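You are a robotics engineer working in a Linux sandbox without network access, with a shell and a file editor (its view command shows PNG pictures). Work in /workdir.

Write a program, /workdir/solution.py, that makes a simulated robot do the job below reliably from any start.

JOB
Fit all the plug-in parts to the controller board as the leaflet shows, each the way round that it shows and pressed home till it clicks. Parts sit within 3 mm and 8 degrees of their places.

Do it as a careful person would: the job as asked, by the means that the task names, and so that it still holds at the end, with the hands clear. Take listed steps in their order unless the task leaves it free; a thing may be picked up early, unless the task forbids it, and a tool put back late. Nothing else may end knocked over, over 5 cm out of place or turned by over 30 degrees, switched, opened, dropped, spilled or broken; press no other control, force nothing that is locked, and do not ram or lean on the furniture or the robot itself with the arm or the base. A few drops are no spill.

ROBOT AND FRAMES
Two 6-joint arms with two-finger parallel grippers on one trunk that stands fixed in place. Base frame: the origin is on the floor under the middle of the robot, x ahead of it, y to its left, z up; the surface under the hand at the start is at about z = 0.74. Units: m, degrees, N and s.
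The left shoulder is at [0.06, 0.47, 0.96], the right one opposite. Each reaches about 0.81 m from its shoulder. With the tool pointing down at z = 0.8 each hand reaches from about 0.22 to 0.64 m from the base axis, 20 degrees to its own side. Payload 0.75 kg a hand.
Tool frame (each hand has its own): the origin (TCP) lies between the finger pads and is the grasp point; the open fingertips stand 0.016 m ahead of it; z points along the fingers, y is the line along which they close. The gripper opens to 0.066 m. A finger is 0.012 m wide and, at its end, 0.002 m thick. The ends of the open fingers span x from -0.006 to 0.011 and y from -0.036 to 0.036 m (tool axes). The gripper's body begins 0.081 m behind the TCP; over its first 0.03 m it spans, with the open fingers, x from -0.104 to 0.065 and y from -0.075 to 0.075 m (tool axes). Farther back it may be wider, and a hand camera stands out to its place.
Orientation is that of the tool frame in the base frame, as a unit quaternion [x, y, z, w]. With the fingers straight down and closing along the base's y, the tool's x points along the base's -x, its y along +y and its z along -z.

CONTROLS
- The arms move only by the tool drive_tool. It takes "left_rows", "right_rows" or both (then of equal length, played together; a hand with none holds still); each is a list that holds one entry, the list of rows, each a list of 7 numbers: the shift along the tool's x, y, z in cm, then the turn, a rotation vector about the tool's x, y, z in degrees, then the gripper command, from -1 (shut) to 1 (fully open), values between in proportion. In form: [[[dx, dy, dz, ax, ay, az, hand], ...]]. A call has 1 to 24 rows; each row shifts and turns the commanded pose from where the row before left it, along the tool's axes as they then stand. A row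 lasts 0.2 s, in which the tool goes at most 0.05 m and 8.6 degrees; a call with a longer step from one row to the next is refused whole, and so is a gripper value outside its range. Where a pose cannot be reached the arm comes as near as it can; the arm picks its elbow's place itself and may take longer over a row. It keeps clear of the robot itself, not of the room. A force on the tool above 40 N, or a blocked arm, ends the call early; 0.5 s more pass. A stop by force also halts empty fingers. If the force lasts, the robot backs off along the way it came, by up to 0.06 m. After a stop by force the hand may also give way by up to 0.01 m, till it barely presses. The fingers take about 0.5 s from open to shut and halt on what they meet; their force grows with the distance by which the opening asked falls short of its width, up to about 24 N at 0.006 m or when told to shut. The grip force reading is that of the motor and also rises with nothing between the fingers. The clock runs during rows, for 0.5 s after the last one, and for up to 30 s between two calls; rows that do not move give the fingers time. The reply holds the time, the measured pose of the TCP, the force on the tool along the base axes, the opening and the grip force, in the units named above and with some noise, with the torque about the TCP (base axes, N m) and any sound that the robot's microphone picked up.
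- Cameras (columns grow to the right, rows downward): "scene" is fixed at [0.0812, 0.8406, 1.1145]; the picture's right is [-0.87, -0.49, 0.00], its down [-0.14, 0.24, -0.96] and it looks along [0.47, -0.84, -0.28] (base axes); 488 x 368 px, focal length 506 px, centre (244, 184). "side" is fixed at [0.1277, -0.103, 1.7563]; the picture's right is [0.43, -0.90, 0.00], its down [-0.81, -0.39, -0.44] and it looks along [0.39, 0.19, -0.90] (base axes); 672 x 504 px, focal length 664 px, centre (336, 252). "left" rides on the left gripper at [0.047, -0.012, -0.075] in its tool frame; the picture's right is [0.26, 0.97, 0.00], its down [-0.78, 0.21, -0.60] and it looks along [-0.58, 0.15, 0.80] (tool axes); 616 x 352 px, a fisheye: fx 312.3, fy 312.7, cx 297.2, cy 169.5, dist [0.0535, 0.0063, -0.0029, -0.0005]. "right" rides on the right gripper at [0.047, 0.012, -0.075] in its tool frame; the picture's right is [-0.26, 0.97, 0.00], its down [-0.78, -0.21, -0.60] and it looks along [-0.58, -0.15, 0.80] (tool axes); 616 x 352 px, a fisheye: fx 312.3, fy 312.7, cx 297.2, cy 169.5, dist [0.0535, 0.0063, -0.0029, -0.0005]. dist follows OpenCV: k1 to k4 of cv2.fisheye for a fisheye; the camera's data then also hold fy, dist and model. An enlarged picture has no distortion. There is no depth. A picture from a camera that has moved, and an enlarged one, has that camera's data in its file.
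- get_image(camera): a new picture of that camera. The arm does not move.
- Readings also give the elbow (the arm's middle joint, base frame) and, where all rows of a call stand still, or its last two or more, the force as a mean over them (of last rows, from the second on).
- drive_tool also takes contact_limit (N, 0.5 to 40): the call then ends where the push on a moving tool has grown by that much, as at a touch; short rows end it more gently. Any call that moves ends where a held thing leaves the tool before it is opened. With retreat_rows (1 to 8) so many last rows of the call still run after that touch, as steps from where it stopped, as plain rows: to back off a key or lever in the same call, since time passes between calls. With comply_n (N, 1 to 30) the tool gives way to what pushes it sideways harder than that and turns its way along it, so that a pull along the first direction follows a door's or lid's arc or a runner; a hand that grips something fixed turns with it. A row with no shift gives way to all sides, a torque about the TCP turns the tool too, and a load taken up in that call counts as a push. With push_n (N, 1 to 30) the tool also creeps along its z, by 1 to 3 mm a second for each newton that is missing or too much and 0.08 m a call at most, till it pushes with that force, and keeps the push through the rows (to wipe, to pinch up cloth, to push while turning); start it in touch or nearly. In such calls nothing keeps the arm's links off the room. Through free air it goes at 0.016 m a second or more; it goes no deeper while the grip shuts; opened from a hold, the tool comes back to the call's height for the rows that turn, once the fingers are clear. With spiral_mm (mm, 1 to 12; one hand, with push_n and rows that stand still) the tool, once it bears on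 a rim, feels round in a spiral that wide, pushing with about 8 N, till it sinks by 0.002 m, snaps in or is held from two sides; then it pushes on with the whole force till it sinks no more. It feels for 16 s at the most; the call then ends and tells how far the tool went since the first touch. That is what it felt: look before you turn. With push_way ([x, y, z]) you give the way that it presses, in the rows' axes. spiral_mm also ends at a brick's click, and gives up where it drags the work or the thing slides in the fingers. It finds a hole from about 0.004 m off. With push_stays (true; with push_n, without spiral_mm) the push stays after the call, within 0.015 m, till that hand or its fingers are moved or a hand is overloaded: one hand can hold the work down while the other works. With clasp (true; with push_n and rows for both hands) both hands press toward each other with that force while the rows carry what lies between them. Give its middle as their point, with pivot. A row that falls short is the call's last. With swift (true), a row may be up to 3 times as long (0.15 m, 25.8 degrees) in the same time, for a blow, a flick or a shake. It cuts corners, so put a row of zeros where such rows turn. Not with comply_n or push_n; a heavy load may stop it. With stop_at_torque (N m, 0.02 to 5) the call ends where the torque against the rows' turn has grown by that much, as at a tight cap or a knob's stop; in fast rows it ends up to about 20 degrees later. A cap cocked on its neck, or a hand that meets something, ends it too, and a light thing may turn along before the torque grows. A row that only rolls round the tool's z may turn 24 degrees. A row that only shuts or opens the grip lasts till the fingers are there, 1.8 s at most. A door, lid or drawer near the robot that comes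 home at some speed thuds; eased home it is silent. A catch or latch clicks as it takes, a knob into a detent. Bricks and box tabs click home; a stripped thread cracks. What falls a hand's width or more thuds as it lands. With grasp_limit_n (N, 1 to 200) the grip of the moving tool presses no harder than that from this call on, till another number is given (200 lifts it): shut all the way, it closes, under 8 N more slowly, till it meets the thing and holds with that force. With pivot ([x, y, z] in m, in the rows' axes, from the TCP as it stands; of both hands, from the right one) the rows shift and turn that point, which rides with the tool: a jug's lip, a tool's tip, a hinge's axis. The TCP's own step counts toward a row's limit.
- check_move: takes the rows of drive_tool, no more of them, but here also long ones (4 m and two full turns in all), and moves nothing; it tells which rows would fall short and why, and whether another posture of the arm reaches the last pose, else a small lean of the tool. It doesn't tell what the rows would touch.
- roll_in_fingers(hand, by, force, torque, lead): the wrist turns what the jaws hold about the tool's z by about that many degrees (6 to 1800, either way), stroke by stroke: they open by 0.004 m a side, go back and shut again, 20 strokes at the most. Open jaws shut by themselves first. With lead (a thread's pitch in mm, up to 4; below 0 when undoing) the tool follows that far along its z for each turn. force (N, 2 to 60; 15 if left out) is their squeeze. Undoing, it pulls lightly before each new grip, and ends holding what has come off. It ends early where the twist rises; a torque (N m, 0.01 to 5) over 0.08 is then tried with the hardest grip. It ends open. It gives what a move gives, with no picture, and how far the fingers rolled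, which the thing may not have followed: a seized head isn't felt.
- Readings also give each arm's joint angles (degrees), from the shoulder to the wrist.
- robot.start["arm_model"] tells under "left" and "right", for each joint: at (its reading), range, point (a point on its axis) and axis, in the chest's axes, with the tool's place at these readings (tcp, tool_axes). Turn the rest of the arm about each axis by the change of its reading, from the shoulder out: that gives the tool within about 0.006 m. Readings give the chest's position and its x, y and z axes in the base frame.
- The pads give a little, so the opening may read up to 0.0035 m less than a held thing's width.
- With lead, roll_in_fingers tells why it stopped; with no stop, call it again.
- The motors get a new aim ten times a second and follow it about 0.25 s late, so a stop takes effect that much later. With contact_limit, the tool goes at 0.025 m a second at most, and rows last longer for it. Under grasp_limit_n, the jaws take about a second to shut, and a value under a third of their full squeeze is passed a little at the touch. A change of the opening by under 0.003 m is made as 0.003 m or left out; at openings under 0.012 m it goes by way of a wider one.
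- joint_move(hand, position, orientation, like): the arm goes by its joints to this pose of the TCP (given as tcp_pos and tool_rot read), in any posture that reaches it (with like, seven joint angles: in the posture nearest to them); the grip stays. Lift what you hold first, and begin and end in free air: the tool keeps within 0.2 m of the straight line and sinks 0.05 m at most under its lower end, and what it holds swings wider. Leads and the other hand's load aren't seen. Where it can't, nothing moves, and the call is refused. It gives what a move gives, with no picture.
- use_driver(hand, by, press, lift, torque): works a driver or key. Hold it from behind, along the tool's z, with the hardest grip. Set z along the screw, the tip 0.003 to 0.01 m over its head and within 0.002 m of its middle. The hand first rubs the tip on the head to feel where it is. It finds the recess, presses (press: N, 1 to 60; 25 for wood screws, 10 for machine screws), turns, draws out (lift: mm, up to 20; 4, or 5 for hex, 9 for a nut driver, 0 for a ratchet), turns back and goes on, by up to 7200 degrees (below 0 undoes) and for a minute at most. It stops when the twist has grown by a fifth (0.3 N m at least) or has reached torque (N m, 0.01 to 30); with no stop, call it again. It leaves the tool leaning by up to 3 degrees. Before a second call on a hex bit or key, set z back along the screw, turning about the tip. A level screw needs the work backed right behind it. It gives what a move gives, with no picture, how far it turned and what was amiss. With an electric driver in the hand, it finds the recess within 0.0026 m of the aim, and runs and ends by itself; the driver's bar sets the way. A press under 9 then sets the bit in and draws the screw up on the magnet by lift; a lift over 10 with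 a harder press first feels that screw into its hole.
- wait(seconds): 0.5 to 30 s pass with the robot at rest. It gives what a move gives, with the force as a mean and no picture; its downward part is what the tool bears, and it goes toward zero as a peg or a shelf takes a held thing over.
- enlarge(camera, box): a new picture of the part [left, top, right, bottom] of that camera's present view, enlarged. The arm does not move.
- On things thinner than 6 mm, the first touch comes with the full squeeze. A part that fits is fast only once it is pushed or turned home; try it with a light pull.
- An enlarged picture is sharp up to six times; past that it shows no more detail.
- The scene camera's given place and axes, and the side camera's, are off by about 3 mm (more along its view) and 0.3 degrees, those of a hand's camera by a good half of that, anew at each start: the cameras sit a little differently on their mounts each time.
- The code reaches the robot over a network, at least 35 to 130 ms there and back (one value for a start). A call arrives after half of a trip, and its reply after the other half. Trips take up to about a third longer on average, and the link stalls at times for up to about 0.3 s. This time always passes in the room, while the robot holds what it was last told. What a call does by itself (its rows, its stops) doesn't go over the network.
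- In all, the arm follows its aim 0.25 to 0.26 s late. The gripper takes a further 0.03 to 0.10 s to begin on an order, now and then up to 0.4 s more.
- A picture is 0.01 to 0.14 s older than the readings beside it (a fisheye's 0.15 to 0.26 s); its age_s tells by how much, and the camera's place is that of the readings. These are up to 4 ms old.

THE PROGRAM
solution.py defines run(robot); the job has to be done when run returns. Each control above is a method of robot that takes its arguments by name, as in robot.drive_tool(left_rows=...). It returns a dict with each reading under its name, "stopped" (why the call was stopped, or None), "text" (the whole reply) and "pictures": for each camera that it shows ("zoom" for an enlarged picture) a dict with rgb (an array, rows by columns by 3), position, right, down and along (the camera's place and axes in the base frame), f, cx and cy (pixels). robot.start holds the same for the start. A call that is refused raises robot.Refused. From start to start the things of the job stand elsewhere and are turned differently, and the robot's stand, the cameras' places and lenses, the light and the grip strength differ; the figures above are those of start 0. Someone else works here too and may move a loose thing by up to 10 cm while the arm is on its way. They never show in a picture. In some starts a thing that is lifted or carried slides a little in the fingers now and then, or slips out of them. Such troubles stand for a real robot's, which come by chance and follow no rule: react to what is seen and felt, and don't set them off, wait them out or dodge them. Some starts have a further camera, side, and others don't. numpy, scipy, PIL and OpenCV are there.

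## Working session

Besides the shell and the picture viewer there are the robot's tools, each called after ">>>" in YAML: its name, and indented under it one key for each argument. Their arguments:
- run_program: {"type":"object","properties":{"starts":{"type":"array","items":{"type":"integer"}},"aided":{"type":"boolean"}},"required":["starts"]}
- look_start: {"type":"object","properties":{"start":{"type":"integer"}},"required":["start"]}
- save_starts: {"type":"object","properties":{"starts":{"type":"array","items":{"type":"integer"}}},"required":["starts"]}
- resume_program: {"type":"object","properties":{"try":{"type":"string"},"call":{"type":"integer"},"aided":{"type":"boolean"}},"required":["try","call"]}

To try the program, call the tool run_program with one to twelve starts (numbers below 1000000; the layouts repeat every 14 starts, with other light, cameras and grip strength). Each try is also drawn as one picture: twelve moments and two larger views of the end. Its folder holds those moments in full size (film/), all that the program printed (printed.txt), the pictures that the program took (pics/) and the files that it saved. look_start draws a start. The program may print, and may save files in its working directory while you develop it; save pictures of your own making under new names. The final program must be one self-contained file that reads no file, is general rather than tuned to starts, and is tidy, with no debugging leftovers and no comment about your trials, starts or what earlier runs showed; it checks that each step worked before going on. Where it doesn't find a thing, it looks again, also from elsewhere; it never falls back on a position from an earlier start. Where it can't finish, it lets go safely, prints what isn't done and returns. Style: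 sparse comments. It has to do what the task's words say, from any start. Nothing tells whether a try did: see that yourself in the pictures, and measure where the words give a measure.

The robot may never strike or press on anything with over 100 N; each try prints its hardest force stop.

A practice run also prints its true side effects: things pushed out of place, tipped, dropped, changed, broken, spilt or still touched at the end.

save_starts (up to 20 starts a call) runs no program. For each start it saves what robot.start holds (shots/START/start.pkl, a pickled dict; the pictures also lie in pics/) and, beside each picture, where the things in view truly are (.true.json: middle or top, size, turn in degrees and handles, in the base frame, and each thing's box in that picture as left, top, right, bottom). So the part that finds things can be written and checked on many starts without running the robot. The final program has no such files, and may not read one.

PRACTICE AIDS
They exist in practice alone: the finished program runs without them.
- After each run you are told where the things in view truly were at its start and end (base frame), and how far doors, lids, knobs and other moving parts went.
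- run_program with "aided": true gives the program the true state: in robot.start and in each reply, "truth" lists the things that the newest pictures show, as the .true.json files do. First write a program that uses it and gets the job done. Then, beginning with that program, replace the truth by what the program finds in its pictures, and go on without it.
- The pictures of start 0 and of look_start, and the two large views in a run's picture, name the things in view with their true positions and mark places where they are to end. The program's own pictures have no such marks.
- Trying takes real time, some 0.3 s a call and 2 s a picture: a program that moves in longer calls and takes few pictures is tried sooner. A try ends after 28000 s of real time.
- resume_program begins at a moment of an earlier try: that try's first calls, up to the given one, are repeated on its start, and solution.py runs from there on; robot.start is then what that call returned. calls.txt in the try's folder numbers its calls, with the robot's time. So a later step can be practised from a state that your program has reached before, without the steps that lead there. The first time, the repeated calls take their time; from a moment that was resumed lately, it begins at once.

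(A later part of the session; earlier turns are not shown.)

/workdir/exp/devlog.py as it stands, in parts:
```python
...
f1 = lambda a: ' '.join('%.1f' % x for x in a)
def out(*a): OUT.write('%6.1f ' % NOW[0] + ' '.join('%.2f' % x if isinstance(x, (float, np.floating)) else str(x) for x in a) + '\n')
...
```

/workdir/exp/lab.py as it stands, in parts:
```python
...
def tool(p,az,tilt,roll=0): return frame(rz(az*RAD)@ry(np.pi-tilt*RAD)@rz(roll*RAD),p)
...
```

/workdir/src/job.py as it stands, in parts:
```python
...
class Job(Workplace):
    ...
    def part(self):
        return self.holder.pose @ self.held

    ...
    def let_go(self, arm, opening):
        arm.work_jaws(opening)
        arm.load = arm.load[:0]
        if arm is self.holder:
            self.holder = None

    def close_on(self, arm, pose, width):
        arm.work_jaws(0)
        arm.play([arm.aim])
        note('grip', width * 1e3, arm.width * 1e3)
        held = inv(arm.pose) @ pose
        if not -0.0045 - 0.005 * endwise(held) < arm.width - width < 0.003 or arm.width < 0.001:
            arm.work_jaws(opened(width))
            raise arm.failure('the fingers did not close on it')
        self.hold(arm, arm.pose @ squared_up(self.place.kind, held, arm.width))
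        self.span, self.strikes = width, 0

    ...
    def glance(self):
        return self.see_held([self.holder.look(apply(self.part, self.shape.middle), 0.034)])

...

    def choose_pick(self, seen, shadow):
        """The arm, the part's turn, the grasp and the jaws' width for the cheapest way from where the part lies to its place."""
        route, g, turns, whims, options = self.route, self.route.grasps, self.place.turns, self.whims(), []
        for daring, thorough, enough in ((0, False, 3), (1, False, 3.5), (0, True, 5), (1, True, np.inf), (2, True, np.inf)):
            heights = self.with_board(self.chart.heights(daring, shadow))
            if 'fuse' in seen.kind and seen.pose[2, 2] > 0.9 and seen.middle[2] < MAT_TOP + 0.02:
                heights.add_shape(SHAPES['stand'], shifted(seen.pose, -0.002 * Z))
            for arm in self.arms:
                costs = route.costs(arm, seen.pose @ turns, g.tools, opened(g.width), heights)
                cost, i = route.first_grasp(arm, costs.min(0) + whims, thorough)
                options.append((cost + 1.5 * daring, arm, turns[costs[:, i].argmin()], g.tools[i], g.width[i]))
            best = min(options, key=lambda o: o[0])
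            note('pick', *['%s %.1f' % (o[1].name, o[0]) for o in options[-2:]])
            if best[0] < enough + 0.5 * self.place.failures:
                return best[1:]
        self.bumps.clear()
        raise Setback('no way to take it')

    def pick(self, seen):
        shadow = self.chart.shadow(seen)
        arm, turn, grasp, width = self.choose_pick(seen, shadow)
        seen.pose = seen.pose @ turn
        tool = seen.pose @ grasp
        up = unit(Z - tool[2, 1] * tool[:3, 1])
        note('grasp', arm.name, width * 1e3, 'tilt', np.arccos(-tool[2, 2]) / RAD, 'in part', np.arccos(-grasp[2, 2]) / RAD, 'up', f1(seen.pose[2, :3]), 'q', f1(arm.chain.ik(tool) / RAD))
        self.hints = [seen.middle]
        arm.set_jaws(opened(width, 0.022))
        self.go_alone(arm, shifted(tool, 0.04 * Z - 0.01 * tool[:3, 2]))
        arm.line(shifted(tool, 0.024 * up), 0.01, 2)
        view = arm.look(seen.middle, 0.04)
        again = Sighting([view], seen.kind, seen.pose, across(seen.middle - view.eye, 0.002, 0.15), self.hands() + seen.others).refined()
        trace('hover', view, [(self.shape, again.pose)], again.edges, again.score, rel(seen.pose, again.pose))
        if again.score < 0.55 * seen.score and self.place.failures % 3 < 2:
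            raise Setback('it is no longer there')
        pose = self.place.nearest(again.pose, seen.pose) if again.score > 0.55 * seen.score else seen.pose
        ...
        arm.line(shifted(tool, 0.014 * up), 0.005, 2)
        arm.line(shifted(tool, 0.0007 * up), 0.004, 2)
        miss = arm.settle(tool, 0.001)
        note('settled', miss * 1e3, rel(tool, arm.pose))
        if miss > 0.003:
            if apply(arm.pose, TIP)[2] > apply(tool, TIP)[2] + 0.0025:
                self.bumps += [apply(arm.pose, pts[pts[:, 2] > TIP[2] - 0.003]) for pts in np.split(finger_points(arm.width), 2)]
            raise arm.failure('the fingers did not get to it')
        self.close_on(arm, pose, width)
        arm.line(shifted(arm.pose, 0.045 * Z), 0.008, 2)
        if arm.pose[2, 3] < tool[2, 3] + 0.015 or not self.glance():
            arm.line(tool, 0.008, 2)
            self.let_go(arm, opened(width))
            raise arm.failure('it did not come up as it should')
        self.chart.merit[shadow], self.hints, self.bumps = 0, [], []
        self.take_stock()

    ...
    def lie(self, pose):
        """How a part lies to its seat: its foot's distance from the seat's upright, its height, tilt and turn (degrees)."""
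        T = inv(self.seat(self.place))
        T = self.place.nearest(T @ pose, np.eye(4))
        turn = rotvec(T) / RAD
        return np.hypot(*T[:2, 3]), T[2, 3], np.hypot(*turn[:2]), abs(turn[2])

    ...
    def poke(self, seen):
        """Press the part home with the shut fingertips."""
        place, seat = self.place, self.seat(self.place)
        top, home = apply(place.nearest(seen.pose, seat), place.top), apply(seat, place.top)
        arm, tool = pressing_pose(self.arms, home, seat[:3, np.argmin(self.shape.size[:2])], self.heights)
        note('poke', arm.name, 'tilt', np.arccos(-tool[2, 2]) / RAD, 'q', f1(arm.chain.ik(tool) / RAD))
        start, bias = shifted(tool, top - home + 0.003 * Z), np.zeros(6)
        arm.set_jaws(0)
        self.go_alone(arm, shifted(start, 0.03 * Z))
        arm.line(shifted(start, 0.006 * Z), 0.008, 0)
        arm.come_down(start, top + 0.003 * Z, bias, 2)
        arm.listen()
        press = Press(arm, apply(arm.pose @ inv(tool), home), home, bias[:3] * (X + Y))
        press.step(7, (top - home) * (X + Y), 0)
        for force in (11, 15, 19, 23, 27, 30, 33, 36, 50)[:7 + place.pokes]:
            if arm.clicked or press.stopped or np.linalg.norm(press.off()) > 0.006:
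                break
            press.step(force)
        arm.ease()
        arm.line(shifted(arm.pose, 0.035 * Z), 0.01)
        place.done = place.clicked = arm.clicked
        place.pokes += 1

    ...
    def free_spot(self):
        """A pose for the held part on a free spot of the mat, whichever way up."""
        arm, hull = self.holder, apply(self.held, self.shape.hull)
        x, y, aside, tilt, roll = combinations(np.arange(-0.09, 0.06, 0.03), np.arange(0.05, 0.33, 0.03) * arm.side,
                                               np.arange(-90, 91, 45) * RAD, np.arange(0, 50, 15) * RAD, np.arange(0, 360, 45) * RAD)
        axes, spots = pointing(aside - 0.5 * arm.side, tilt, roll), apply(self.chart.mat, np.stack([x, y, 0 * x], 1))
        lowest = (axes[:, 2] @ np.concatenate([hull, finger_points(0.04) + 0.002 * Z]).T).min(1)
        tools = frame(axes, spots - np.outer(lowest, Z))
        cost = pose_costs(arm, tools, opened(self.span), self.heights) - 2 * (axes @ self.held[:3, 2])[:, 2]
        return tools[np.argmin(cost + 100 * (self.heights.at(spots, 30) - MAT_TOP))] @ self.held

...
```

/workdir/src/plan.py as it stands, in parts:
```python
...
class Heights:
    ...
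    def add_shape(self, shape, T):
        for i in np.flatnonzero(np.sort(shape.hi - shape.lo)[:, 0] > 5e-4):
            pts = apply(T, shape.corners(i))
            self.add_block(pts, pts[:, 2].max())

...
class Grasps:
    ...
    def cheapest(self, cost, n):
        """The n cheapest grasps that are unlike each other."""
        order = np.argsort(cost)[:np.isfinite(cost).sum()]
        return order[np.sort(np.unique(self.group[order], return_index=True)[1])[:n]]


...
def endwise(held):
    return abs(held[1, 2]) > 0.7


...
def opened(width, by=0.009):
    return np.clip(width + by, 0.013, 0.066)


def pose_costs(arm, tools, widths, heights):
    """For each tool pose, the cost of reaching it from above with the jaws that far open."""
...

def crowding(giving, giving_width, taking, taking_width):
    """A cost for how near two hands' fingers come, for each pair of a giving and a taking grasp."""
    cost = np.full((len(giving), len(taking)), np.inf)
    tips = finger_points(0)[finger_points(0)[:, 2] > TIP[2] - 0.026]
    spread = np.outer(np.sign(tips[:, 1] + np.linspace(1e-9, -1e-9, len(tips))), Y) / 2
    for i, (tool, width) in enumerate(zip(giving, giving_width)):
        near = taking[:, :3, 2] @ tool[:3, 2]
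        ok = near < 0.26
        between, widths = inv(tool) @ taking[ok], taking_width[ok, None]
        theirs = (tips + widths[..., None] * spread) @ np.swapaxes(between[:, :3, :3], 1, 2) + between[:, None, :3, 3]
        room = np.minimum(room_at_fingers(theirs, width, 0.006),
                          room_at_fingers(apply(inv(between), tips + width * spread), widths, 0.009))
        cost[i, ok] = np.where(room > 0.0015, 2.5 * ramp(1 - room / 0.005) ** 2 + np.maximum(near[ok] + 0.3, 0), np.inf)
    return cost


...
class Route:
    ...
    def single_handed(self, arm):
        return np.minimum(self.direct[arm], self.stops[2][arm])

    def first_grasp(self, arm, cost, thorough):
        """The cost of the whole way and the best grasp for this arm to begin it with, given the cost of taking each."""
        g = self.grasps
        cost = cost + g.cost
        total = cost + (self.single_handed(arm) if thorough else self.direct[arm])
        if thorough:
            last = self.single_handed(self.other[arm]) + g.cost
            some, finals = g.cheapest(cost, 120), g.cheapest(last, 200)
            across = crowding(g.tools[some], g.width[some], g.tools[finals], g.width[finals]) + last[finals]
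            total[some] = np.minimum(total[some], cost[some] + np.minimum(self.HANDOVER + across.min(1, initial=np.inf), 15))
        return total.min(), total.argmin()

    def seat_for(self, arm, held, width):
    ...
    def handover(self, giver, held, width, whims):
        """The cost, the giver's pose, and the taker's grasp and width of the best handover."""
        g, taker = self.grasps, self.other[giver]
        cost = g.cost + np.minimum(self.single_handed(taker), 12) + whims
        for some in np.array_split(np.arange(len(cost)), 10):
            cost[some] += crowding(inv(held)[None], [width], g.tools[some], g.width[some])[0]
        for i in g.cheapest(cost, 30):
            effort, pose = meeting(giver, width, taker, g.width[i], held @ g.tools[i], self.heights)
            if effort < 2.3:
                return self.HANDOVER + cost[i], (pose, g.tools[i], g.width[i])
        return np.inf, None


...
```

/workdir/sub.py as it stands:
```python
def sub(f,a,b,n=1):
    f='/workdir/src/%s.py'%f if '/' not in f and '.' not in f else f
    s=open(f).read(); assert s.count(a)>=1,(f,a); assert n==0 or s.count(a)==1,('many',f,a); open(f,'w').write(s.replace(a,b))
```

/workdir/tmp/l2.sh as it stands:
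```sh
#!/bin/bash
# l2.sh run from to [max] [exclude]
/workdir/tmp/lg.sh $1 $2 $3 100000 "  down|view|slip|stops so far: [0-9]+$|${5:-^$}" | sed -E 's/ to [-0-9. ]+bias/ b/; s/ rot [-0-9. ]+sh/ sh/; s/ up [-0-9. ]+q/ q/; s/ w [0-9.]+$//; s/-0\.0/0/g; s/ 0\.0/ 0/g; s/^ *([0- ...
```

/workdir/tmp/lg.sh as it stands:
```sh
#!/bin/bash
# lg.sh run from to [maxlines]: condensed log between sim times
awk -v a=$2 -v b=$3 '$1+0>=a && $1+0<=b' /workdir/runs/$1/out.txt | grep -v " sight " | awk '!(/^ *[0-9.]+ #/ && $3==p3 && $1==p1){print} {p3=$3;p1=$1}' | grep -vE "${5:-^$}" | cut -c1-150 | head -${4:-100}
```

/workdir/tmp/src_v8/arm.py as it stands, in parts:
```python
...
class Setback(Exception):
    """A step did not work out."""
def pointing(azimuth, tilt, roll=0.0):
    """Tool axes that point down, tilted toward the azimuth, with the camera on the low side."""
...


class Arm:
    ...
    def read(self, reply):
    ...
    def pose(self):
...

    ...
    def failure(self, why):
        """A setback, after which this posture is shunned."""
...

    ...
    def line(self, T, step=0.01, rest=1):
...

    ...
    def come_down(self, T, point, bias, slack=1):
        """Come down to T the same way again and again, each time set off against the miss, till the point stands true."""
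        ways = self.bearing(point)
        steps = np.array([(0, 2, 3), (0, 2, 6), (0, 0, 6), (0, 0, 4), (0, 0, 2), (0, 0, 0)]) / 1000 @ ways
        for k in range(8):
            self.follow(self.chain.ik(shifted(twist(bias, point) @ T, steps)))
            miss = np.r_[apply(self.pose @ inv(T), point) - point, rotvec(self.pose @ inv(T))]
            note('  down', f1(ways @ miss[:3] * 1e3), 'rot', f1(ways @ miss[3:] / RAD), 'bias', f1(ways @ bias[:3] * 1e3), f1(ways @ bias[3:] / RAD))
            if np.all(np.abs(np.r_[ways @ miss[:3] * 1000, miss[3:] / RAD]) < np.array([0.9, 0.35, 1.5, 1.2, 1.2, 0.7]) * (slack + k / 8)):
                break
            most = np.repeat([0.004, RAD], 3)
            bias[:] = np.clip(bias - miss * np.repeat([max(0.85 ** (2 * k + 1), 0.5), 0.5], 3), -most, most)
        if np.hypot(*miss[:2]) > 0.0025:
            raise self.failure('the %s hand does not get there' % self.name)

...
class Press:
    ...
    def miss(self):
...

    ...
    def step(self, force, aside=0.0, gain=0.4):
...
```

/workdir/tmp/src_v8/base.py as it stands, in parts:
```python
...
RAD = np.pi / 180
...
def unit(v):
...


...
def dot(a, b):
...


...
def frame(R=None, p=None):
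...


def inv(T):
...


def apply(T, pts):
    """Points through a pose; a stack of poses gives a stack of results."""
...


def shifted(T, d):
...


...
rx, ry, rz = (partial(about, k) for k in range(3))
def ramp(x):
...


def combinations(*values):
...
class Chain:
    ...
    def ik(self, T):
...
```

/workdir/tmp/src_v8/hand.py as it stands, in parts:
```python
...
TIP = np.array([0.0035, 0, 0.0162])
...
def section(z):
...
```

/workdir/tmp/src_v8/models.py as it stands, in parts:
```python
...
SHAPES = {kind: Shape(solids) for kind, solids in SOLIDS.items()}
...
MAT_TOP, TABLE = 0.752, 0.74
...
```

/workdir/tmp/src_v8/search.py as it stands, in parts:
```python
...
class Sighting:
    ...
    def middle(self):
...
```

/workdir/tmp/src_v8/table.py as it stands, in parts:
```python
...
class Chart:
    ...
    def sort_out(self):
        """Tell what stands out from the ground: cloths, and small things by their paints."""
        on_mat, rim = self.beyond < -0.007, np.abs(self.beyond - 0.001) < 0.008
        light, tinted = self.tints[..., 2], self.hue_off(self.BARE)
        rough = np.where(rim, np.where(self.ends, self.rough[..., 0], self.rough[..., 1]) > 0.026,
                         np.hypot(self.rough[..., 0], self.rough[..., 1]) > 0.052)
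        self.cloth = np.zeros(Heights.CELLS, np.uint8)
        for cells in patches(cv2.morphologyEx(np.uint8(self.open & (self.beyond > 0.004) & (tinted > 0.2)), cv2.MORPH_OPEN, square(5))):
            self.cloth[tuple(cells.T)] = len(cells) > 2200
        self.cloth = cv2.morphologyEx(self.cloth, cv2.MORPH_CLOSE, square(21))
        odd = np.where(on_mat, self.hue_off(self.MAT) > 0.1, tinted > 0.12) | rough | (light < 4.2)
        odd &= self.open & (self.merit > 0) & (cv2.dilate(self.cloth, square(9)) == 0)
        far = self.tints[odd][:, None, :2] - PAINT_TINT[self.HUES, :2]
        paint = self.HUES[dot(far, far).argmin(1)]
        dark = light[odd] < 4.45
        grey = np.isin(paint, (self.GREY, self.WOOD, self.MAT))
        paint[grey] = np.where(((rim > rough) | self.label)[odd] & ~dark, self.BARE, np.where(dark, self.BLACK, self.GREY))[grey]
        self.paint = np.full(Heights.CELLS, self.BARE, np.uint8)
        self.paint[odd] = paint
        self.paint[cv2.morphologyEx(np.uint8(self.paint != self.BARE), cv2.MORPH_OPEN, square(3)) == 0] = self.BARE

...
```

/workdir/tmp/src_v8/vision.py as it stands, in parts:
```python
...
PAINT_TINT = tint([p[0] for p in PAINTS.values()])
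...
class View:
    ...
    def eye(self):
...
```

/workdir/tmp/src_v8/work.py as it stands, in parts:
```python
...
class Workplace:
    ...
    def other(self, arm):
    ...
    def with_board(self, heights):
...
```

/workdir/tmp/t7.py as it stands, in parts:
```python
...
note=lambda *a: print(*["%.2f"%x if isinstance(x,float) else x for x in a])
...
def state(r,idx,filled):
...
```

View /workdir/tmp/a.png

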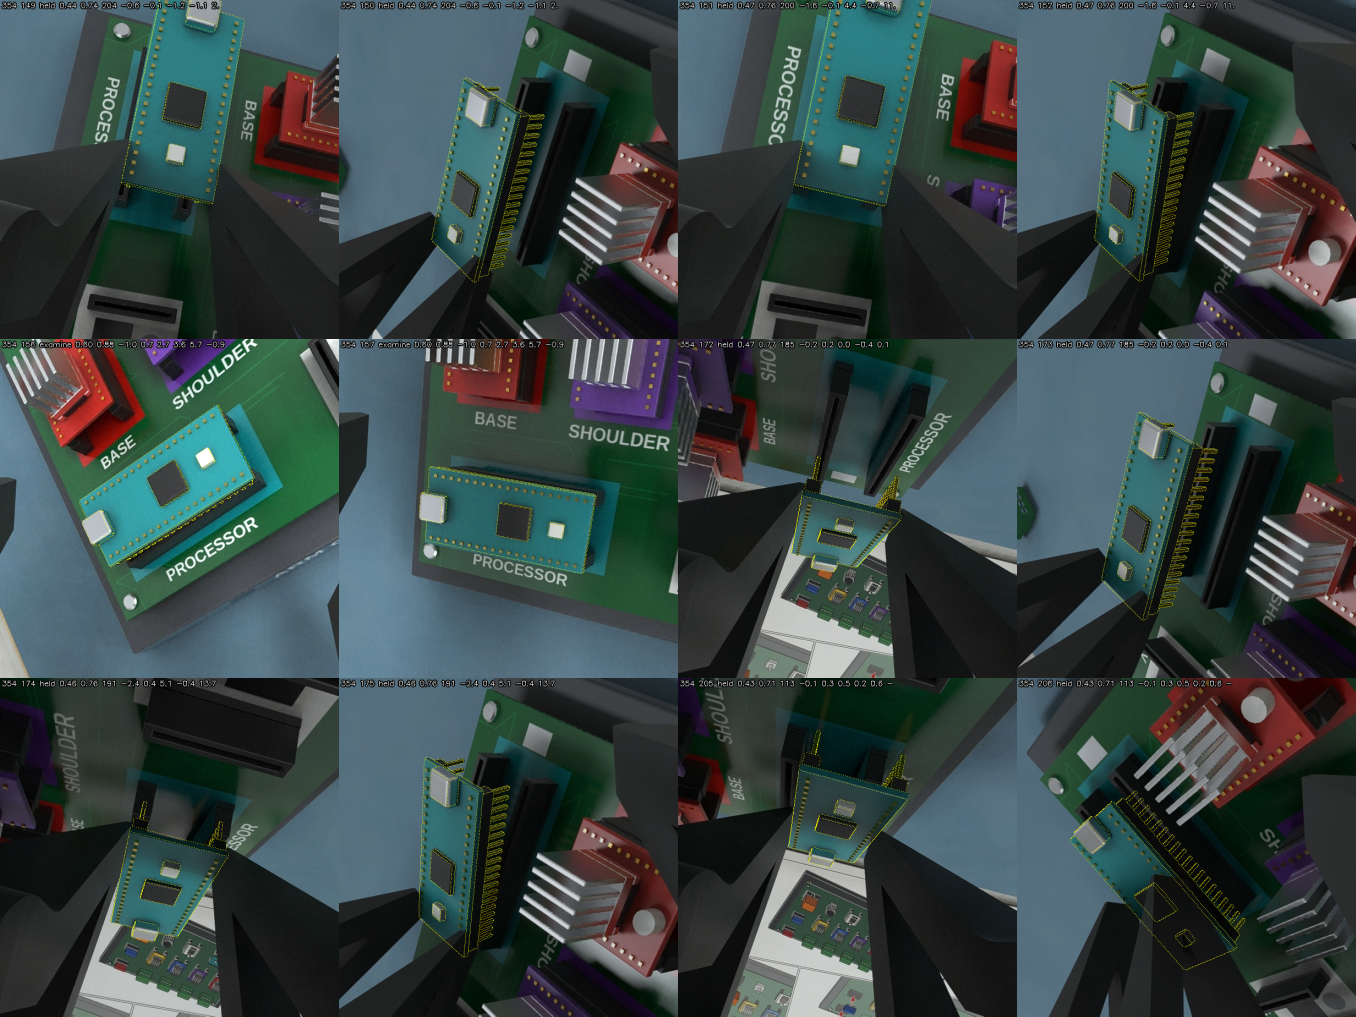

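```bash
cd /workdir && awk '$1>2186 && $1<2250 || $1>2050 && $1<2076' runs/040_start354/out.txt | cut -c1-150 | sed 's/  */ /g' | head -48
```

```text
2051.0 down -0.8 -0.1 1.2 rot 0.1 0.3 -0.0 bias -1.1 0.9 -4.0 -0.1 0.6 0.3
2052.2 step 7 to -0.2 -0.6 bias -1.6 0.0 miss -1.5 -0.9 7.1 F 5.0 -1.0 3.7 rot 0.2 -0.4 -0.3 sh 64.2
2053.4 step 7 to -0.2 -0.6 bias -0.9 0.1 miss -1.4 -0.9 7.0 F -0.7 -0.3 4.3 rot 0.2 -0.4 -0.3 sh 64.6
2054.7 step 7 to -0.2 -0.6 bias -0.0 0.3 miss -1.2 -0.8 6.2 F -4.5 1.3 5.9 rot 0.2 -0.4 -0.4 sh 64.9
2055.9 step 7 to -0.2 -0.6 bias 0.5 0.4 miss -1.2 -0.8 6.1 F -7.2 1.6 5.9 rot 0.3 -0.3 -0.3 sh 65.1
2057.1 step 7 to -0.2 -0.6 bias 1.3 0.5 miss -1.0 -0.7 6.0 F -9.3 0.5 7.4 rot 0.4 -0.3 -0.0 sh 65.4
2060.6 down -1.2 3.0 -0.2 rot 0.2 0.3 0.2 bias -1.1 0.9 -4.0 -0.1 0.6 0.3
2062.6 down -1.1 3.2 -0.7 rot 0.3 0.6 0.4 bias -0.0 -1.6 -3.8 -0.2 0.5 0.2
2064.6 down -0.3 3.7 0.1 rot 0.2 0.2 0.4 bias 0.7 -3.6 -3.4 -0.4 0.2 -0.0
2066.7 down -0.4 3.6 1.5 rot 0.1 -0.2 0.4 bias 0.4 -5.0 -3.5 -0.5 0.0 -0.2
2068.7 down -1.3 2.8 -1.5 rot 0.0 0.1 0.3 bias -0.3 -5.6 -4.0 -0.5 0.1 -0.5
2070.8 down -1.1 3.2 1.8 rot -0.1 -0.1 -0.0 bias -0.3 -5.6 -3.3 -0.5 0.1 -0.6
2072.8 down -1.4 2.5 0.2 rot -0.1 0.1 0.2 bias -0.3 -5.6 -4.0 -0.5 0.2 -0.6
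2074.8 down -1.4 2.6 -0.0 rot -0.2 0.0 0.2 bias -0.3 -5.6 -4.0 -0.4 0.1 -0.7
2074.8 SETBACK the left hand does not get there
2186.3 down 0.2 -0.3 0.7 rot -0.1 -0.2 0.2 bias 0.4 0.6 -3.9 0.2 0.4 0.1
2187.5 step 7 to 0.8 0.1 bias -0.1 -0.0 miss -0.1 0.4 4.9 F -0.5 0.5 4.8 rot 0.2 -0.2 -0.3 sh 64.6
2188.7 step 7 to 0.8 0.1 bias 0.3 -0.1 miss -0.1 0.5 4.9 F 0.3 0.6 6.9 rot 0.2 -0.3 -0.2 sh 65.1
2189.9 step 7 to 0.8 0.1 bias 1.1 -0.4 miss -0.3 0.4 4.9 F -4.8 1.4 5.6 rot 0.2 -0.0 -0.1 sh 65.4
2191.3 step 7 to 0.8 0.1 bias 1.9 -0.6 miss -0.1 0.5 4.8 F -8.4 0.6 6.6 rot 0.3 0.1 -0.0 sh 65.7
2192.5 step 7 to 0.8 0.1 bias 2.7 -0.9 miss -0.0 0.5 4.7 F -11.1 1.1 7.5 rot 0.4 0.3 0.1 sh 66.1
2195.9 down 0.3 1.2 1.4 rot 0.1 -0.0 0.2 bias 0.4 0.6 -3.9 0.2 0.4 0.1
2198.0 down -0.1 -0.5 3.1 rot -0.1 -0.2 0.1 bias 0.1 -0.4 -4.0 0.1 0.4 0.0
2200.0 down 1.6 -0.9 3.6 rot -0.2 -0.3 -0.1 bias 0.2 -0.1 -4.0 0.1 0.5 -0.0
2202.1 down 1.2 -0.8 4.7 rot -0.2 -0.1 -0.1 bias -0.6 0.3 -4.0 0.2 0.6 0.0
2204.1 down -0.5 1.1 4.5 rot 0.4 0.3 0.0 bias -1.2 0.8 -4.0 0.4 0.7 0.1
2206.2 down 0.4 0.3 5.2 rot 0.0 -0.3 0.0 bias -1.0 0.2 -4.0 0.2 0.6 0.0
2208.2 down -0.7 0.3 4.1 rot 0.1 0.3 -0.0 bias -1.2 0.1 -4.0 0.2 0.7 0.0
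2210.2 down 1.5 -1.0 5.9 rot 0.0 -0.3 0.1 bias -0.8 -0.1 -4.0 0.1 0.6 0.0
2211.4 step 7 to 0.8 0.1 bias -1.9 -0.0 miss -4.3 -1.2 6.6 F 9.5 -1.8 -0.6 rot 0.3 0.6 -0.3 sh 62.2
2214.9 down 1.6 -1.6 7.3 rot -0.3 -0.3 -0.4 bias -1.6 0.5 -4.0 0.1 0.7 0.0
2216.9 down -1.9 0.1 3.3 rot -0.1 0.4 0.0 bias -2.9 1.9 -4.0 0.3 0.9 0.2
2218.9 down 1.6 -0.1 6.8 rot -0.3 -0.5 0.1 bias -1.7 1.8 -4.0 0.3 0.7 0.2
2220.9 down -0.3 1.7 6.8 rot 0.4 -0.2 -0.0 bias -2.5 1.8 -4.0 0.5 0.9 0.2
2223.0 down 1.1 0.5 7.4 rot 0.0 -0.3 0.0 bias -2.4 1.0 -4.0 0.3 1.0 0.2
2225.0 down -1.2 0.5 5.6 rot -0.1 0.2 0.2 bias -2.9 0.7 -4.0 0.3 1.1 0.2
2227.0 down 0.3 -0.4 8.3 rot -0.1 -0.2 -0.2 bias -2.3 0.5 -4.0 0.3 1.0 0.0
2229.1 down -1.1 -0.1 5.8 rot -0.1 0.3 -0.1 bias -2.5 0.7 -4.0 0.3 1.1 0.2
2230.3 step 7 to 0.8 0.1 bias -0.9 0.0 miss -3.9 0.4 4.8 F 2.3 -0.1 -0.8 rot 0.2 0.4 0.0 sh 64.1
2233.7 down 0.0 0.4 8.0 rot 0.2 0.0 -0.1 bias -1.9 0.7 -4.0 0.4 1.0 0.2
2235.8 down -1.4 0.0 5.6 rot 0.1 0.4 0.1 bias -2.0 0.4 -4.0 0.3 1.0 0.2
2237.8 down 1.3 -0.2 8.1 rot 0.1 -0.4 0.0 bias -1.1 0.3 -4.0 0.3 0.8 0.2
2239.8 down -0.9 0.0 5.5 rot 0.1 0.2 -0.0 bias -1.8 0.4 -4.0 0.2 1.0 0.2
2241.8 down 2.0 -0.6 8.1 rot -0.2 -0.7 0.1 bias -1.3 0.4 -4.0 0.2 0.9 0.2
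2243.9 down -2.2 0.0 5.5 rot 0.1 0.5 -0.0 bias -2.3 0.7 -4.0 0.3 1.2 0.2
2245.9 down 0.4 -0.2 6.4 rot 0.1 0.1 -0.0 bias -1.2 0.7 -4.0 0.2 0.9 0.2
2247.9 down 0.4 -1.0 6.7 rot -0.1 -0.2 -0.0 bias -1.4 0.8 -4.0 0.1 0.9 0.2
2249.2 step 7 to 0.8 0.1 bias -0.6 -0.0 miss -3.0 -0.5 7.2 F 9.9 -1.6 -0.8 rot 0.5 0.5 -0.1 sh 62.5
```

```bash
cd /workdir && python3 - <<'E'
import glob,re,numpy as np
for r in sorted(glob.glob('runs/040_*')):
    L=[l.split() for l in open(r+'/out.txt') if '  down' in l]
    a=np.array([[float(l[0]),float(l[4]),float(l[12])] for l in L])
    sat=(a[:,2]<-3.9)&(a[:,1]>2); sat2=(a[:,2]>3.9)&(a[:,1]<-1.5)
    print(r[-3:],len(a),'zbias sat high',sat.sum(),'low',sat2.sum(),'first-miss pct',np.percentile(a[a[:,2]==0][:,1],[5,25,50,75,95]).round(1),sorted(set((a[sat,0]//50*50).astype(int).tolist())))
E
grep -hE "haul" runs/040_*/out.txt | wc -l; grep -E " (pull|check) " runs/040_start{354,359,361}/out.txt | cut -c10-140; tmp/l2.sh 040_start350 1340 1960 100 "sight|survey|spot|hover|pick|settled|grip|TIGHT|strays|step|held|direct|down" | cut -c1-118
```

```text
350 74 zbias sat high 0 low 0 first-miss pct [-1.8 -1.2 -0.2  0.9  2.3] []
352 98 zbias sat high 0 low 0 first-miss pct [-2.4 -0.8 -0.1  0.6  1.4] []
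354 178 zbias sat high 34 low 0 first-miss pct [-2.1 -1.7 -0.9  0.5  3.8] [2000, 2150, 2200, 2250, 2300]
355 53 zbias sat high 0 low 0 first-miss pct [-1.9 -1.  -0.2  0.2  0.9] []
356 94 zbias sat high 0 low 0 first-miss pct [-1.7 -1.  -0.4  0.4  2.7] []
357 109 zbias sat high 0 low 1 first-miss pct [-2.5 -1.4  0.3  0.9  1.9] []
358 89 zbias sat high 0 low 1 first-miss pct [-1.9 -1.7 -0.2  1.   2.1] []
359 107 zbias sat high 0 low 0 first-miss pct [-1.2 -0.6  0.3  1.1  2.6] []
361 81 zbias sat high 0 low 0 first-miss pct [-1.6 -0.9 -0.1  0.7  1.3] []
362 84 zbias sat high 0 low 0 first-miss pct [-2.6 -1.7 -1.2 -0.4  4.9] []
305
start354/out.txt: 370.0 pull right -3.59 -76.0 -40.0 0.0 w 21.00 tilt 20.00 at 84.0 49.0 25.7 lever 0.17
start354/out.txt: 421.9 #43 check right 0.69 76.1 37.4 0.1 -0.0 0.0 -3.3
start354/out.txt:1818.7 #166 check right 0.57 0.9 -1.8 0.1 0.1 0.0 1.4
start354/out.txt:2097.2 #190 check right 0.63 -0.2 -0.3 0.4 0.1 0.0 0.1
start354/out.txt:2355.7 #207 check right 0.62 -0.2 -0.1 0.4 0.2 0.1 0.0
start354/out.txt:3486.1 pull right -2.30 45.5 18.3 0.0 w 21.00 tilt 4.00 at 84.0 49.7 24.0 lever 0.23
start354/out.txt:3528.4 #305 check right 0.53 -43.0 -15.1 0.2 -0.1 0.2 2.4
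start359/out.txt: 173.2 pull left -3.04 -72.0 20.0 0.0 w 4.16 tilt 32.00 at 49.5 6.8 25.8 lever 0.26
start359/out.txt: 238.6 #19 check left 0.66 71.3 -20.3 -0.1 0.1 0.1 -0.2
start359/out.txt: 793.6 #74 check left 0.60 0.3 -0.7 0.1 0.0 -0.1 -0.4
start359/out.txt: 847.7 #82 check left 0.60 0.0 -0.7 0.1 0.0 0.1 -0.3
start359/out.txt:2586.5 pull left -0.87 36.7 -14.3 0.0 w 21.00 tilt 12.00 at 84.0 10.6 25.6 lever 0.23
start359/out.txt:2628.6 #242 check left 0.41 -32.4 7.8 -0.1 0.1 0.2 4.5
start361/out.txt: 276.1 pull left -3.22 -80.0 32.0 0.0 w 23.20 tilt 12.00 at -80.0 52.4 25.6 lever 0.20
start361/out.txt: 332.6 #33 check left 0.72 -75.8 34.9 -0.1 -0.0 -0.0 3.5
start361/out.txt:2454.6 pull left -2.68 42.2 -21.8 0.0 w 23.20 tilt 4.00 at -80.0 52.7 24.0 lever 0.16
start361/out.txt:2496.8 #271 check left 0.47 39.2 -24.1 0.1 -0.1 -0.2 -0.5
1342 !! right snap
1344 after True -0.2 -0.1 -0.3 -0.3 0.5 0.2
1350 ===== red fuse cpu 141.58 MB 293
1364 #133 part right red fuse 0.77 1.17 243 0
1364 grasp right 19.00 tilt 1.36 in part 88.00 q 39.3 56.7 54.0 -1.2 70.0 135.3
1390 stop inf across 16.75
1401 offer 1.30 -0.4 -0.1 0.2 0 0 0
1421 stop inf across 16.69
1431 offer 1.28 0 0 0 0 0 0
1446 stop inf across 16.55
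1455 offer 1.25 -0.6 -0.1 0.2 0 0 0
1475 stop inf across 17.02
1503 #148 part left red fuse 0.73 1.14 241 0
1503 grasp left 19.00 tilt 1.82 in part 92.00 q 20.2 32.5 102.8 -0.7 46.4 -11.3
1528 stop inf across 16.77
1540 offer 1.19 0.2 0.1 -0.1 0 0 0
1562 stop inf across 17.64
1579 offer 0.83 -0.1 0 0 0 0 0
1599 stop inf across 6.53
1609 offer 1.23 -0.2 0 -0.1 0 0 0
1631 stop inf across 16.33
1658 #163 part right red fuse 0.72 1.14 216 0
1658 grasp right 19.00 tilt 0.74 in part 88.00 q 24.6 32.3 103.0 -0.3 43.9 0
1683 stop inf across 16.80
1695 offer 1.10 -0.3 0 0.1 0 0 -0.1
1717 stop inf across 17.43
1733 offer 0.82 0 0 0 0 0 0
1753 stop inf across 15.79
1772 offer 1.13 -0.6 0 0.3 0.1 0 -0.1
1789 stop inf across 17.15
1818 #178 part left red fuse 0.71 1.11 230 0
1818 grasp left 19.20 tilt 51.76 in part 90.00 q 0.8 52.7 79.5 42.9 83.2 -140.3
1850 stop inf across 6.59
1863 offer 0.85 0 0 0 0 0 0
1883 insert right tilt 52.65 q 23.7 64.9 47.2 58.9 60.2 -96.0
1905 after False -0.4 -0.9 4.2 -1.8 0.4 -0.3
1931 #190 examine right 0.79 1.19 -0.1 -0.4 3.5 -1.2 0.1 -0.3
1931 poke right tilt 30.00 q 34.8 53.7 57.2 16.1 42.2 -121.4
1945 !! right snap
1947 ===== blue fuse cpu 191.43 MB 293
```

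```bash
cd /workdir && sed -n '/^class Solid/,/def outline/p' src/vision.py | head -90; sed -n '/^def combinations/,/^$/p;/^def ramp/,/^$/p;/^def apply/,/^$/p;/^def dot/,/^$/p' src/base.py
```

```text
class Solid:
    """A rigid thing of upright boxes and cylinders, given in mm."""

    def __init__(self, solids):
        self.lo = np.array([s[0] for s in solids]) / 1000
        self.hi = np.array([s[1] for s in solids]) / 1000
        self.round = np.array([s[3] for s in solids])
        self.middle = (self.lo.min(0) + self.hi.max(0)) / 2
        self.size = self.hi.max(0) - self.lo.min(0)

    def corners(self, i):
        lo, hi = self.lo[i], self.hi[i]
        if not self.round[i]:
            return np.stack(combinations(*zip(lo, hi)), 1)
        a, z = combinations(np.arange(12) * 30 * RAD, (lo[2], hi[2]))
        return np.stack([np.cos(a), np.sin(a), 0 * a], 1) * (hi - lo) / 2 + (hi + lo) / 2 * (X + Y) + np.outer(z, Z)

    def hits(self, eye, rays):
        """For each ray and solid, where the ray enters (in ray lengths); inf for a miss."""
        rays = np.where(np.abs(rays) < 1e-9, 1e-9, rays).astype(np.float32)
        near, far = [], []
        for k in range(3):
            a = np.outer(1 / rays[:, k], (self.lo[:, k] - eye[k]).astype(np.float32))
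            b = np.outer(1 / rays[:, k], (self.hi[:, k] - eye[k]).astype(np.float32))
            near.append(np.minimum(a, b))
            far.append(np.maximum(a, b))
        if self.round.any():
            c = ((self.lo + self.hi) / 2 - eye)[self.round, :2]
            radius = (self.hi - self.lo)[self.round, 0] / 2
            aa = dot(rays[:, :2], rays[:, :2])[:, None]
            t = rays[:, :2] @ c.T / aa
            left = t * t - (dot(c, c) - radius ** 2) / aa
            near[0][:, self.round] = np.where(left > 0, t - np.sqrt(np.abs(left)), np.inf)
            far[0][:, self.round] = t + np.sqrt(np.abs(left))
        enter = np.maximum(np.maximum(near[0], near[1]), near[2])
        return np.where((enter <= np.minimum(np.minimum(far[0], far[1]), far[2])) & (enter > 0), enter, np.inf)

    def hides(self, eye, pts):
        return self.hits(eye, pts - eye).min(1) < 1


class Shape(Solid):
    """A solid with its paints and edges."""

    def __init__(self, solids):
        super().__init__(solids)
        self.paint = np.array([PAINT_NAMES.index(s[2]) for s in solids])
        self.trust = np.array([s[5] for s in solids])
        edges = [e + (i,) for i, s in enumerate(solids) for e in self.edges_of(i, s[4] / 1000)]
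        self.e0, self.e1, self.na, self.nb, self.bevel, self.kind, self.solid = map(np.array, zip(*edges))
        self.length = np.linalg.norm(self.e1 - self.e0, axis=1)
        self.hull = np.concatenate([self.corners(i) for i in range(len(solids))])
        self.centre = np.average((self.lo + self.hi) / 2, 0, np.prod(self.hi - self.lo, 1))
        self.bulk = self.hi[0] - self.lo[0] if np.ptp(self.hi[0] - self.lo[0]) < 0.015 and self.hi[0, 2] - self.lo[0, 2] > 0.01 else self.size

    def edges_of(self, i, r):
        """Ends, the normals of both faces, the rounding and the kind (0 corner, 1 print, 2 flank of a cylinder)."""
        lo, hi = self.lo[i], self.hi[i]
        mid, half = (lo + hi) / 2, (hi - lo) / 2 - r
        flat = (hi - lo) < 1e-4
        kind = int(flat.any())
        if self.round[i]:
            ring = [np.array([np.cos(a), np.sin(a), 0]) for a in np.linspace(0, 2 * np.pi, 21)]
            for s in (np.sign(mid[2]),) if kind else (1, -1):
                c = mid + s * half[2] * Z
                for a, b in zip(ring, ring[1:]):
                    yield c + a * half[0] * 1.008, c + b * half[0] * 1.008, s * Z, unit(a + b), r, kind
                if not kind:
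                    yield c, 2 * mid - c, X, -X, half[0] + r, 2
            return
        for k in np.flatnonzero(~flat):
            a, b = sorted(np.delete(np.arange(3), k), key=lambda j: not flat[j])
            for sa in (np.sign(mid[a]) or 1,) if kind else (1, -1):
                for sb in (1, -1):
                    na, nb, run = sa * np.eye(3)[a], sb * np.eye(3)[b], half * np.eye(3)[k]
                    c = mid + half * (na + nb)
                    yield c - run, c + run, na, nb, r, kind

    def edge_points(self, eye, e, t):
        """The seen point at the fraction t of each edge e, the way out of the solid there, and the faces on both sides."""
        run = self.e1[e] - self.e0[e]
        core = self.e0[e] + t[:, None] * run
        fa, fb = dot(self.na[e], eye - core), dot(self.nb[e], eye - core)
        kind = self.kind[e]
        crease = (fa > 0) & (fb > 0) & (kind == 0)
        out = units(cross(run, core - eye))
        hint = np.where((kind == 1)[:, None], self.nb[e], self.na[e] + self.nb[e])
        out *= np.where(dot(out, hint) < 0, -1, 1)[:, None]
        pts = core + self.bevel[e][:, None] * np.where(crease[:, None], units(hint), out)
        faces = np.stack([self.na[e], self.nb[e]], 1) * np.stack([fa > 0, fb > 0], 1)[..., None] * (kind == 0)[:, None, None]
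def dot(a, b):
    return np.einsum('...i,...i->...', a, b)

def apply(T, pts):
    """Points through a pose; a stack of poses gives a stack of results."""
    pts = np.asarray(pts, float)
    return pts @ np.swapaxes(T[..., :3, :3], -1, -2) + (T[..., None, :3, 3] if pts.ndim > 1 else T[..., :3, 3])

def ramp(x):
    return np.clip(x, 0, 1)

def combinations(*values):
    return [g.ravel() for g in np.meshgrid(*values, indexing='ij')]
```

```bash
cd /workdir && python3 - <<'E'
from sub import sub
sub('plan', '''def crowding(giving,''', '''def rough_grasp(arm, seen, heights):
    """The cost, tool pose and jaws' width of some hold on a part that lies where no proper grasp reaches."""
    shape, way = SHAPES[seen.kind], seen.middle - arm.chain.shoulder
    azimuth, tilt, roll, short, up = combinations(np.arctan2(way[1], way[0]) + np.arange(-40, 41, 10) * RAD, np.arange(8, 57, 4) * RAD,
                                                  np.arange(0, 360, 10) * RAD, (0, 0.003, 0.006), (0.0025, 0.005))
    axes, hull = pointing(azimuth, tilt, roll), apply(seen.pose, shape.hull)
    spans = axes[..., 1] @ (hull - seen.middle).T
    widths = np.ceil(np.ptp(spans, axis=1) * 500) / 500
    tips = seen.middle + axes[..., 1] * (spans.max(1) + spans.min(1))[:, None] / 2 - short[:, None] * rz(azimuth)[..., 0]
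    tips[:, 2] = hull[:, 2].min() + up + 0.0048 * np.abs(axes[:, 2, 0]) + opened(widths) / 2 * np.abs(axes[:, 2, 1])
    tools, cost = frame(axes, tips) @ frame(None, -TIP), np.full(len(tips), np.inf)
    level = (np.abs(axes[:, 2, 1]) < 0.35) & (widths < 0.06)
    cost[level] = pose_costs(arm, tools[level], opened(widths[level]), heights)
    flesh = apply(seen.pose, np.concatenate([np.stack(combinations(*(np.linspace(a, b, int((b - a) / 0.0015) + 1) for a, b in zip(lo, hi))), 1)
                                             for lo, hi in zip(shape.lo, shape.hi) if (hi - lo).min() > 0.0012]))
    for i in np.flatnonzero(np.isfinite(cost)):
        pts = apply(inv(tools[i]), flesh)
        x0, x1, _, _ = section(pts[:, 2])
        pts = pts[(x0 < pts[:, 0]) & (pts[:, 0] < x1) & (pts[:, 2] < TIP[2] - 0.0015)]
        if len(pts) < 12:
            cost[i] = np.inf
            continue
        a, b = (pts[y > y.max() - 0.0007].mean(0) for y in (pts[:, 1], -pts[:, 1]))
        askew = 2 - np.abs(unit(a - b)[1]) - np.abs(axes[i, :, 1] @ seen.pose[:3, :3]).max()
        cost[i] += 8 * askew + 150 * np.linalg.norm(apply(tools[i], (a + b) / 2) - seen.middle) + 2 * ramp(1 - len(pts) / 80)
    return cost.min(), tools[cost.argmin()], widths[cost.argmin()]


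def crowding(giving,''')
sub('plan', '''    def first_grasp(self, arm, cost, thorough):
        """The cost of the whole way and the best grasp for this arm to begin it with, given the cost of taking each."""
        g = self.grasps
        cost = cost + g.cost
        total = cost + (self.single_handed(arm) if thorough else self.direct[arm])
        if thorough:
            last = self.single_handed(self.other[arm]) + g.cost
            some, finals = g.cheapest(cost, 120), g.cheapest(last, 200)
            across = crowding(g.tools[some], g.width[some], g.tools[finals], g.width[finals]) + last[finals]
            total[some] = np.minimum(total[some], cost[some] + np.minimum(self.HANDOVER + across.min(1, initial=np.inf), 15))
        return total.min(), total.argmin()
''', '''    def whole_way(self, arm, cost):
        """For each grasp of this arm, the cost of taking it and going on from it, alone or by the other hand."""
        g, last = self.grasps, self.single_handed(self.other[arm]) + self.grasps.cost
        total, finals = cost + self.single_handed(arm), g.cheapest(last, 250)
        for some in np.array_split(g.cheapest(cost, 600), 5):
            if len(some) and cost[some[0]] + self.HANDOVER + last.min() < total.min() + 1:
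                across = crowding(g.tools[some], g.width[some], g.tools[finals], g.width[finals]) + last[finals]
                total[some] = np.minimum(total[some], cost[some] + self.HANDOVER + across.min(1, initial=12))
        return np.minimum(total, cost + 16)

    def first_grasp(self, arm, cost, thorough):
        """The cost of the whole way and the best grasp for this arm to begin it with, given the cost of taking each."""
        cost = cost + self.grasps.cost
        total = self.whole_way(arm, cost) if thorough else cost + self.direct[arm]
        return total.min(), total.argmin()
''')
sub('plan', '''        cost = g.cost + np.minimum(self.single_handed(taker), 12) + whims
        for some in np.array_split(np.arange(len(cost)), 10):
            cost[some] += crowding(inv(held)[None], [width], g.tools[some], g.width[some])[0]
''', '''        cost = g.cost + whims
        for some in np.array_split(np.arange(len(cost)), 10):
            cost[some] += crowding(inv(held)[None], [width], g.tools[some], g.width[some])[0]
        cost = self.whole_way(taker, cost)
''')
sub('job', '''        for daring, thorough, enough in ((0, False, 3), (1, False, 3.5), (0, True, 5), (1, True, np.inf), (2, True, np.inf)):
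            heights = self.with_board(self.chart.heights(daring, shadow))
            if 'fuse' in seen.kind and seen.pose[2, 2] > 0.9 and seen.middle[2] < MAT_TOP + 0.02:
                heights.add_shape(SHAPES['stand'], shifted(seen.pose, -0.002 * Z))
            for arm in self.arms:''', '''        for daring, thorough, enough in ((0, False, 3), (1, False, 3.5), (0, True, 5), (1, True, np.inf), (2, True, np.inf)):
            heights = self.around(seen, shadow, daring)
            for arm in self.arms:''')
sub('job', '''                return best[1:]
        self.bumps.clear()
        raise Setback('no way to take it')

    def pick(self, seen):
        shadow = self.chart.shadow(seen)
        arm, turn, grasp, width = self.choose_pick(seen, shadow)
''', '''                return best[1:]
        return None

    def choose_rough_pick(self, seen, shadow):
        """The same for a part that has first to be fetched to a better spot."""
        for daring in (1, 2):
            heights = self.around(seen, shadow, daring)
            (cost, tool, width), arm = min(((rough_grasp(arm, seen, heights), arm) for arm in self.arms), key=lambda o: o[0][0])
            note('ROUGH', arm.name, cost)
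            if cost < np.inf:
                self.place.regrips += 1
                return arm, np.eye(4), inv(seen.pose) @ tool, width
        self.bumps.clear()
        raise Setback('no way to take it')

    def pick(self, seen):
        shadow = self.chart.shadow(seen)
        proper = self.choose_pick(seen, shadow)
        arm, turn, grasp, width = proper or self.choose_rough_pick(seen, shadow)
''')
sub('job', '''    def choose_pick(self, seen, shadow):''', '''    def around(self, seen, shadow, daring):
        """The heights of all but the sighted part."""
        heights = self.with_board(self.chart.heights(daring, shadow))
        if 'fuse' in seen.kind and seen.pose[2, 2] > 0.9 and seen.middle[2] < MAT_TOP + 0.02:
            heights.add_shape(SHAPES['stand'], shifted(seen.pose, -0.002 * Z))
        return heights

    def choose_pick(self, seen, shadow):''')
sub('job', '''        self.close_on(arm, pose, width)
        arm.line(shifted(arm.pose, 0.045 * Z), 0.008, 2)
        if arm.pose[2, 3] < tool[2, 3] + 0.015 or not self.glance():
            arm.line(tool, 0.008, 2)
            self.let_go(arm, opened(width))
            raise arm.failure('it did not come up as it should')
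''', '''        self.close_on(arm, pose, width, 0.0 if proper else 0.4 * width)
        arm.line(shifted(arm.pose, 0.045 * Z), 0.008, 2)
        if arm.pose[2, 3] < tool[2, 3] + 0.015 or not (self.glance() or not proper and arm.width > 0.4 * width):
            arm.line(tool, 0.008, 2)
            self.let_go(arm, opened(width))
            raise arm.failure('it did not come up as it should')
        self.strikes = 0 if proper else 2
''')
sub('job', '''    def close_on(self, arm, pose, width):''', '''    def close_on(self, arm, pose, width, leeway=0.0):''')
sub('job', "if not -0.0045 - 0.005 * endwise(held) < arm.width", "if not -0.0045 - 0.005 * endwise(held) - leeway < arm.width")
sub('job', "cost = pose_costs(arm, tools, opened(self.span), self.heights) - 2 * (axes @ self.held[:3, 2])[:, 2]",
 "upward = axes[:, 2] @ self.held[:3, :3]\n        cost = pose_costs(arm, tools, opened(self.span), self.heights) - 2 * upward[:, 2] - 6 * np.abs(upward).max(1)")
# poke: drag downhill when a first press left it askew
sub('job', '''        press.step(7, (top - home) * (X + Y), 0)
''', '''        downhill = unit(seen.pose[:3, 2] * (X + Y) + 1e-9) * (place.pokes > 0 and self.lie(seen.pose)[2] > 2.5)
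        press.step(7, (top - home) * (X + Y), 0)
''')
sub('job', '''                break
            press.step(force)
''', '''                break
            press.step(force, 0.0025 * downhill * (force < 27))
''')
sub('arm', '''            most = np.repeat([0.004, RAD], 3)
''', '''            most = np.repeat([0.004, RAD], 3)
            if bias[2] <= -most[2] and miss[2] > 0.0015:
                self.lag[1, 0] -= min(miss[2], 0.003)  # the shoulder sags less here than was thought
''')
sub('table', '''        far = self.tints[odd][:, None, :2] - PAINT_TINT[self.HUES, :2]
        paint = self.HUES[dot(far, far).argmin(1)]
''', '''        full, pale = (self.tints[odd][:, None, :2] - share * PAINT_TINT[self.HUES, :2] for share in (1, 0.6))
        away = np.minimum(dot(full, full), dot(pale, pale) + 0.012 + rim[odd, None])
        paint = self.HUES[(away + np.outer(~rim[odd], self.HUES == self.WOOD)).argmin(1)]
''')
E
cat > tmp/t8.py <<'E'
__name__='m'
exec(open('/workdir/tmp/t7.py').read())
for r,idx,f in (('040_start357',193,range(12)),('040_start362',22,[]),('040_start350',133,range(10)),('040_start350',148,range(10))):
    j,seen=state(r,idx,f); sh=j.chart.shadow(seen); t=time.process_time()
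    p=j.choose_pick(seen,sh); print(r,'proper',p is not None,'%.1f s'%(time.process_time()-t))
    if p: print('  w',p[3],'in part',np.arccos(-p[2][2,2])/RAD)
    t=time.process_time()
    with suppress(Setback):
        arm,_,g,w=j.choose_rough_pick(seen,sh); T=seen.pose@g
        print('  rough %.1f s'%(time.process_time()-t),arm.name,w,'tilt %.0f'%(np.arccos(-T[2,2])/RAD),'q',f1(arm.chain.ik(T)/RAD),'tip in part',f1(apply(g,TIP)*1e3),'y',f1(g[:3,1]*10), 'tip z',apply(T,TIP)[2])
E
python3 tmp/t8.py; python3 tmp/t5.py | head -2
```

```text
pick left inf right inf
pick left inf right inf
pick left inf right inf
pick left inf right inf
pick left inf right inf
040_start357 proper False 5.7 s
ROUGH left 2.25
  rough 0.5 s left 0.034 tilt 40 q 32.4 62.1 50.7 -16.3 28.9 53.7 tip in part 0.1 -3.9 15.1 y 0.9 3.2 9.4 tip z 0.7647149342778238
pick left inf right inf
pick left inf right inf
pick left inf right inf
pick left inf right inf
pick left inf right inf
040_start362 proper False 3.5 s
ROUGH left 5.13
  rough 0.5 s left 0.038 tilt 48 q 7.8 67.0 48.2 29.0 19.8 -36.2 tip in part 2.5 -1.6 6.9 y 4.9 8.7 -0.5 tip z 0.7477027594043109
pick left inf right inf
pick left inf right inf
pick left inf right 12.2
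pick left inf right 13.7
040_start350 proper True 3.9 s
  w 0.019 in part 92.00000000000001
ROUGH right 1.15
  rough 1.1 s right 0.022 tilt 8 q 35.4 52.5 62.4 6.2 59.3 134.9 tip in part 0.6 0.6 9.7 y -9.8 -0.0 -1.8 tip z 0.7559256344980148
pick left inf right inf
pick left inf right inf
pick left 12.1 right inf
pick left 13.6 right inf
040_start350 proper True 4.7 s
  w 0.019 in part 91.99999999999999
ROUGH left 0.67
  rough 1.2 s left 0.02 tilt 8 q 20.3 27.2 112.7 2.8 32.3 -12.9 tip in part 0.1 0.6 9.6 y -10.0 -0.0 -0.4 tip z 0.7559052380468096
[(0.62, '607.0 170.0 759.0'), (0.51, '277.0 32.0 747.0'), (0.22, '614.0 -76.0 759.0'), (0.11, '435.0 -21.0 759.0'), (0.11, '512.0 -304.0 759.0'), (0.05, '417.0 50.0 759.0'), (0.05, '445.0 72.0 759.0'), (0.05, '720.0 361.0 747.0'), (0.05, '440.0 24.0 759.0')]
(array([ 3,  8, 13, 17], dtype=uint8), array([ 327,  502,  121, 1550])) ['black', 'white', 'grey', 'metal', 'gold', 'red', 'purple', 'blue', 'yellow', 'teal', 'orange', 'green', 'pcb', 'pink', 'slate', 'hole', 'mat', 'table', 'wood']
```

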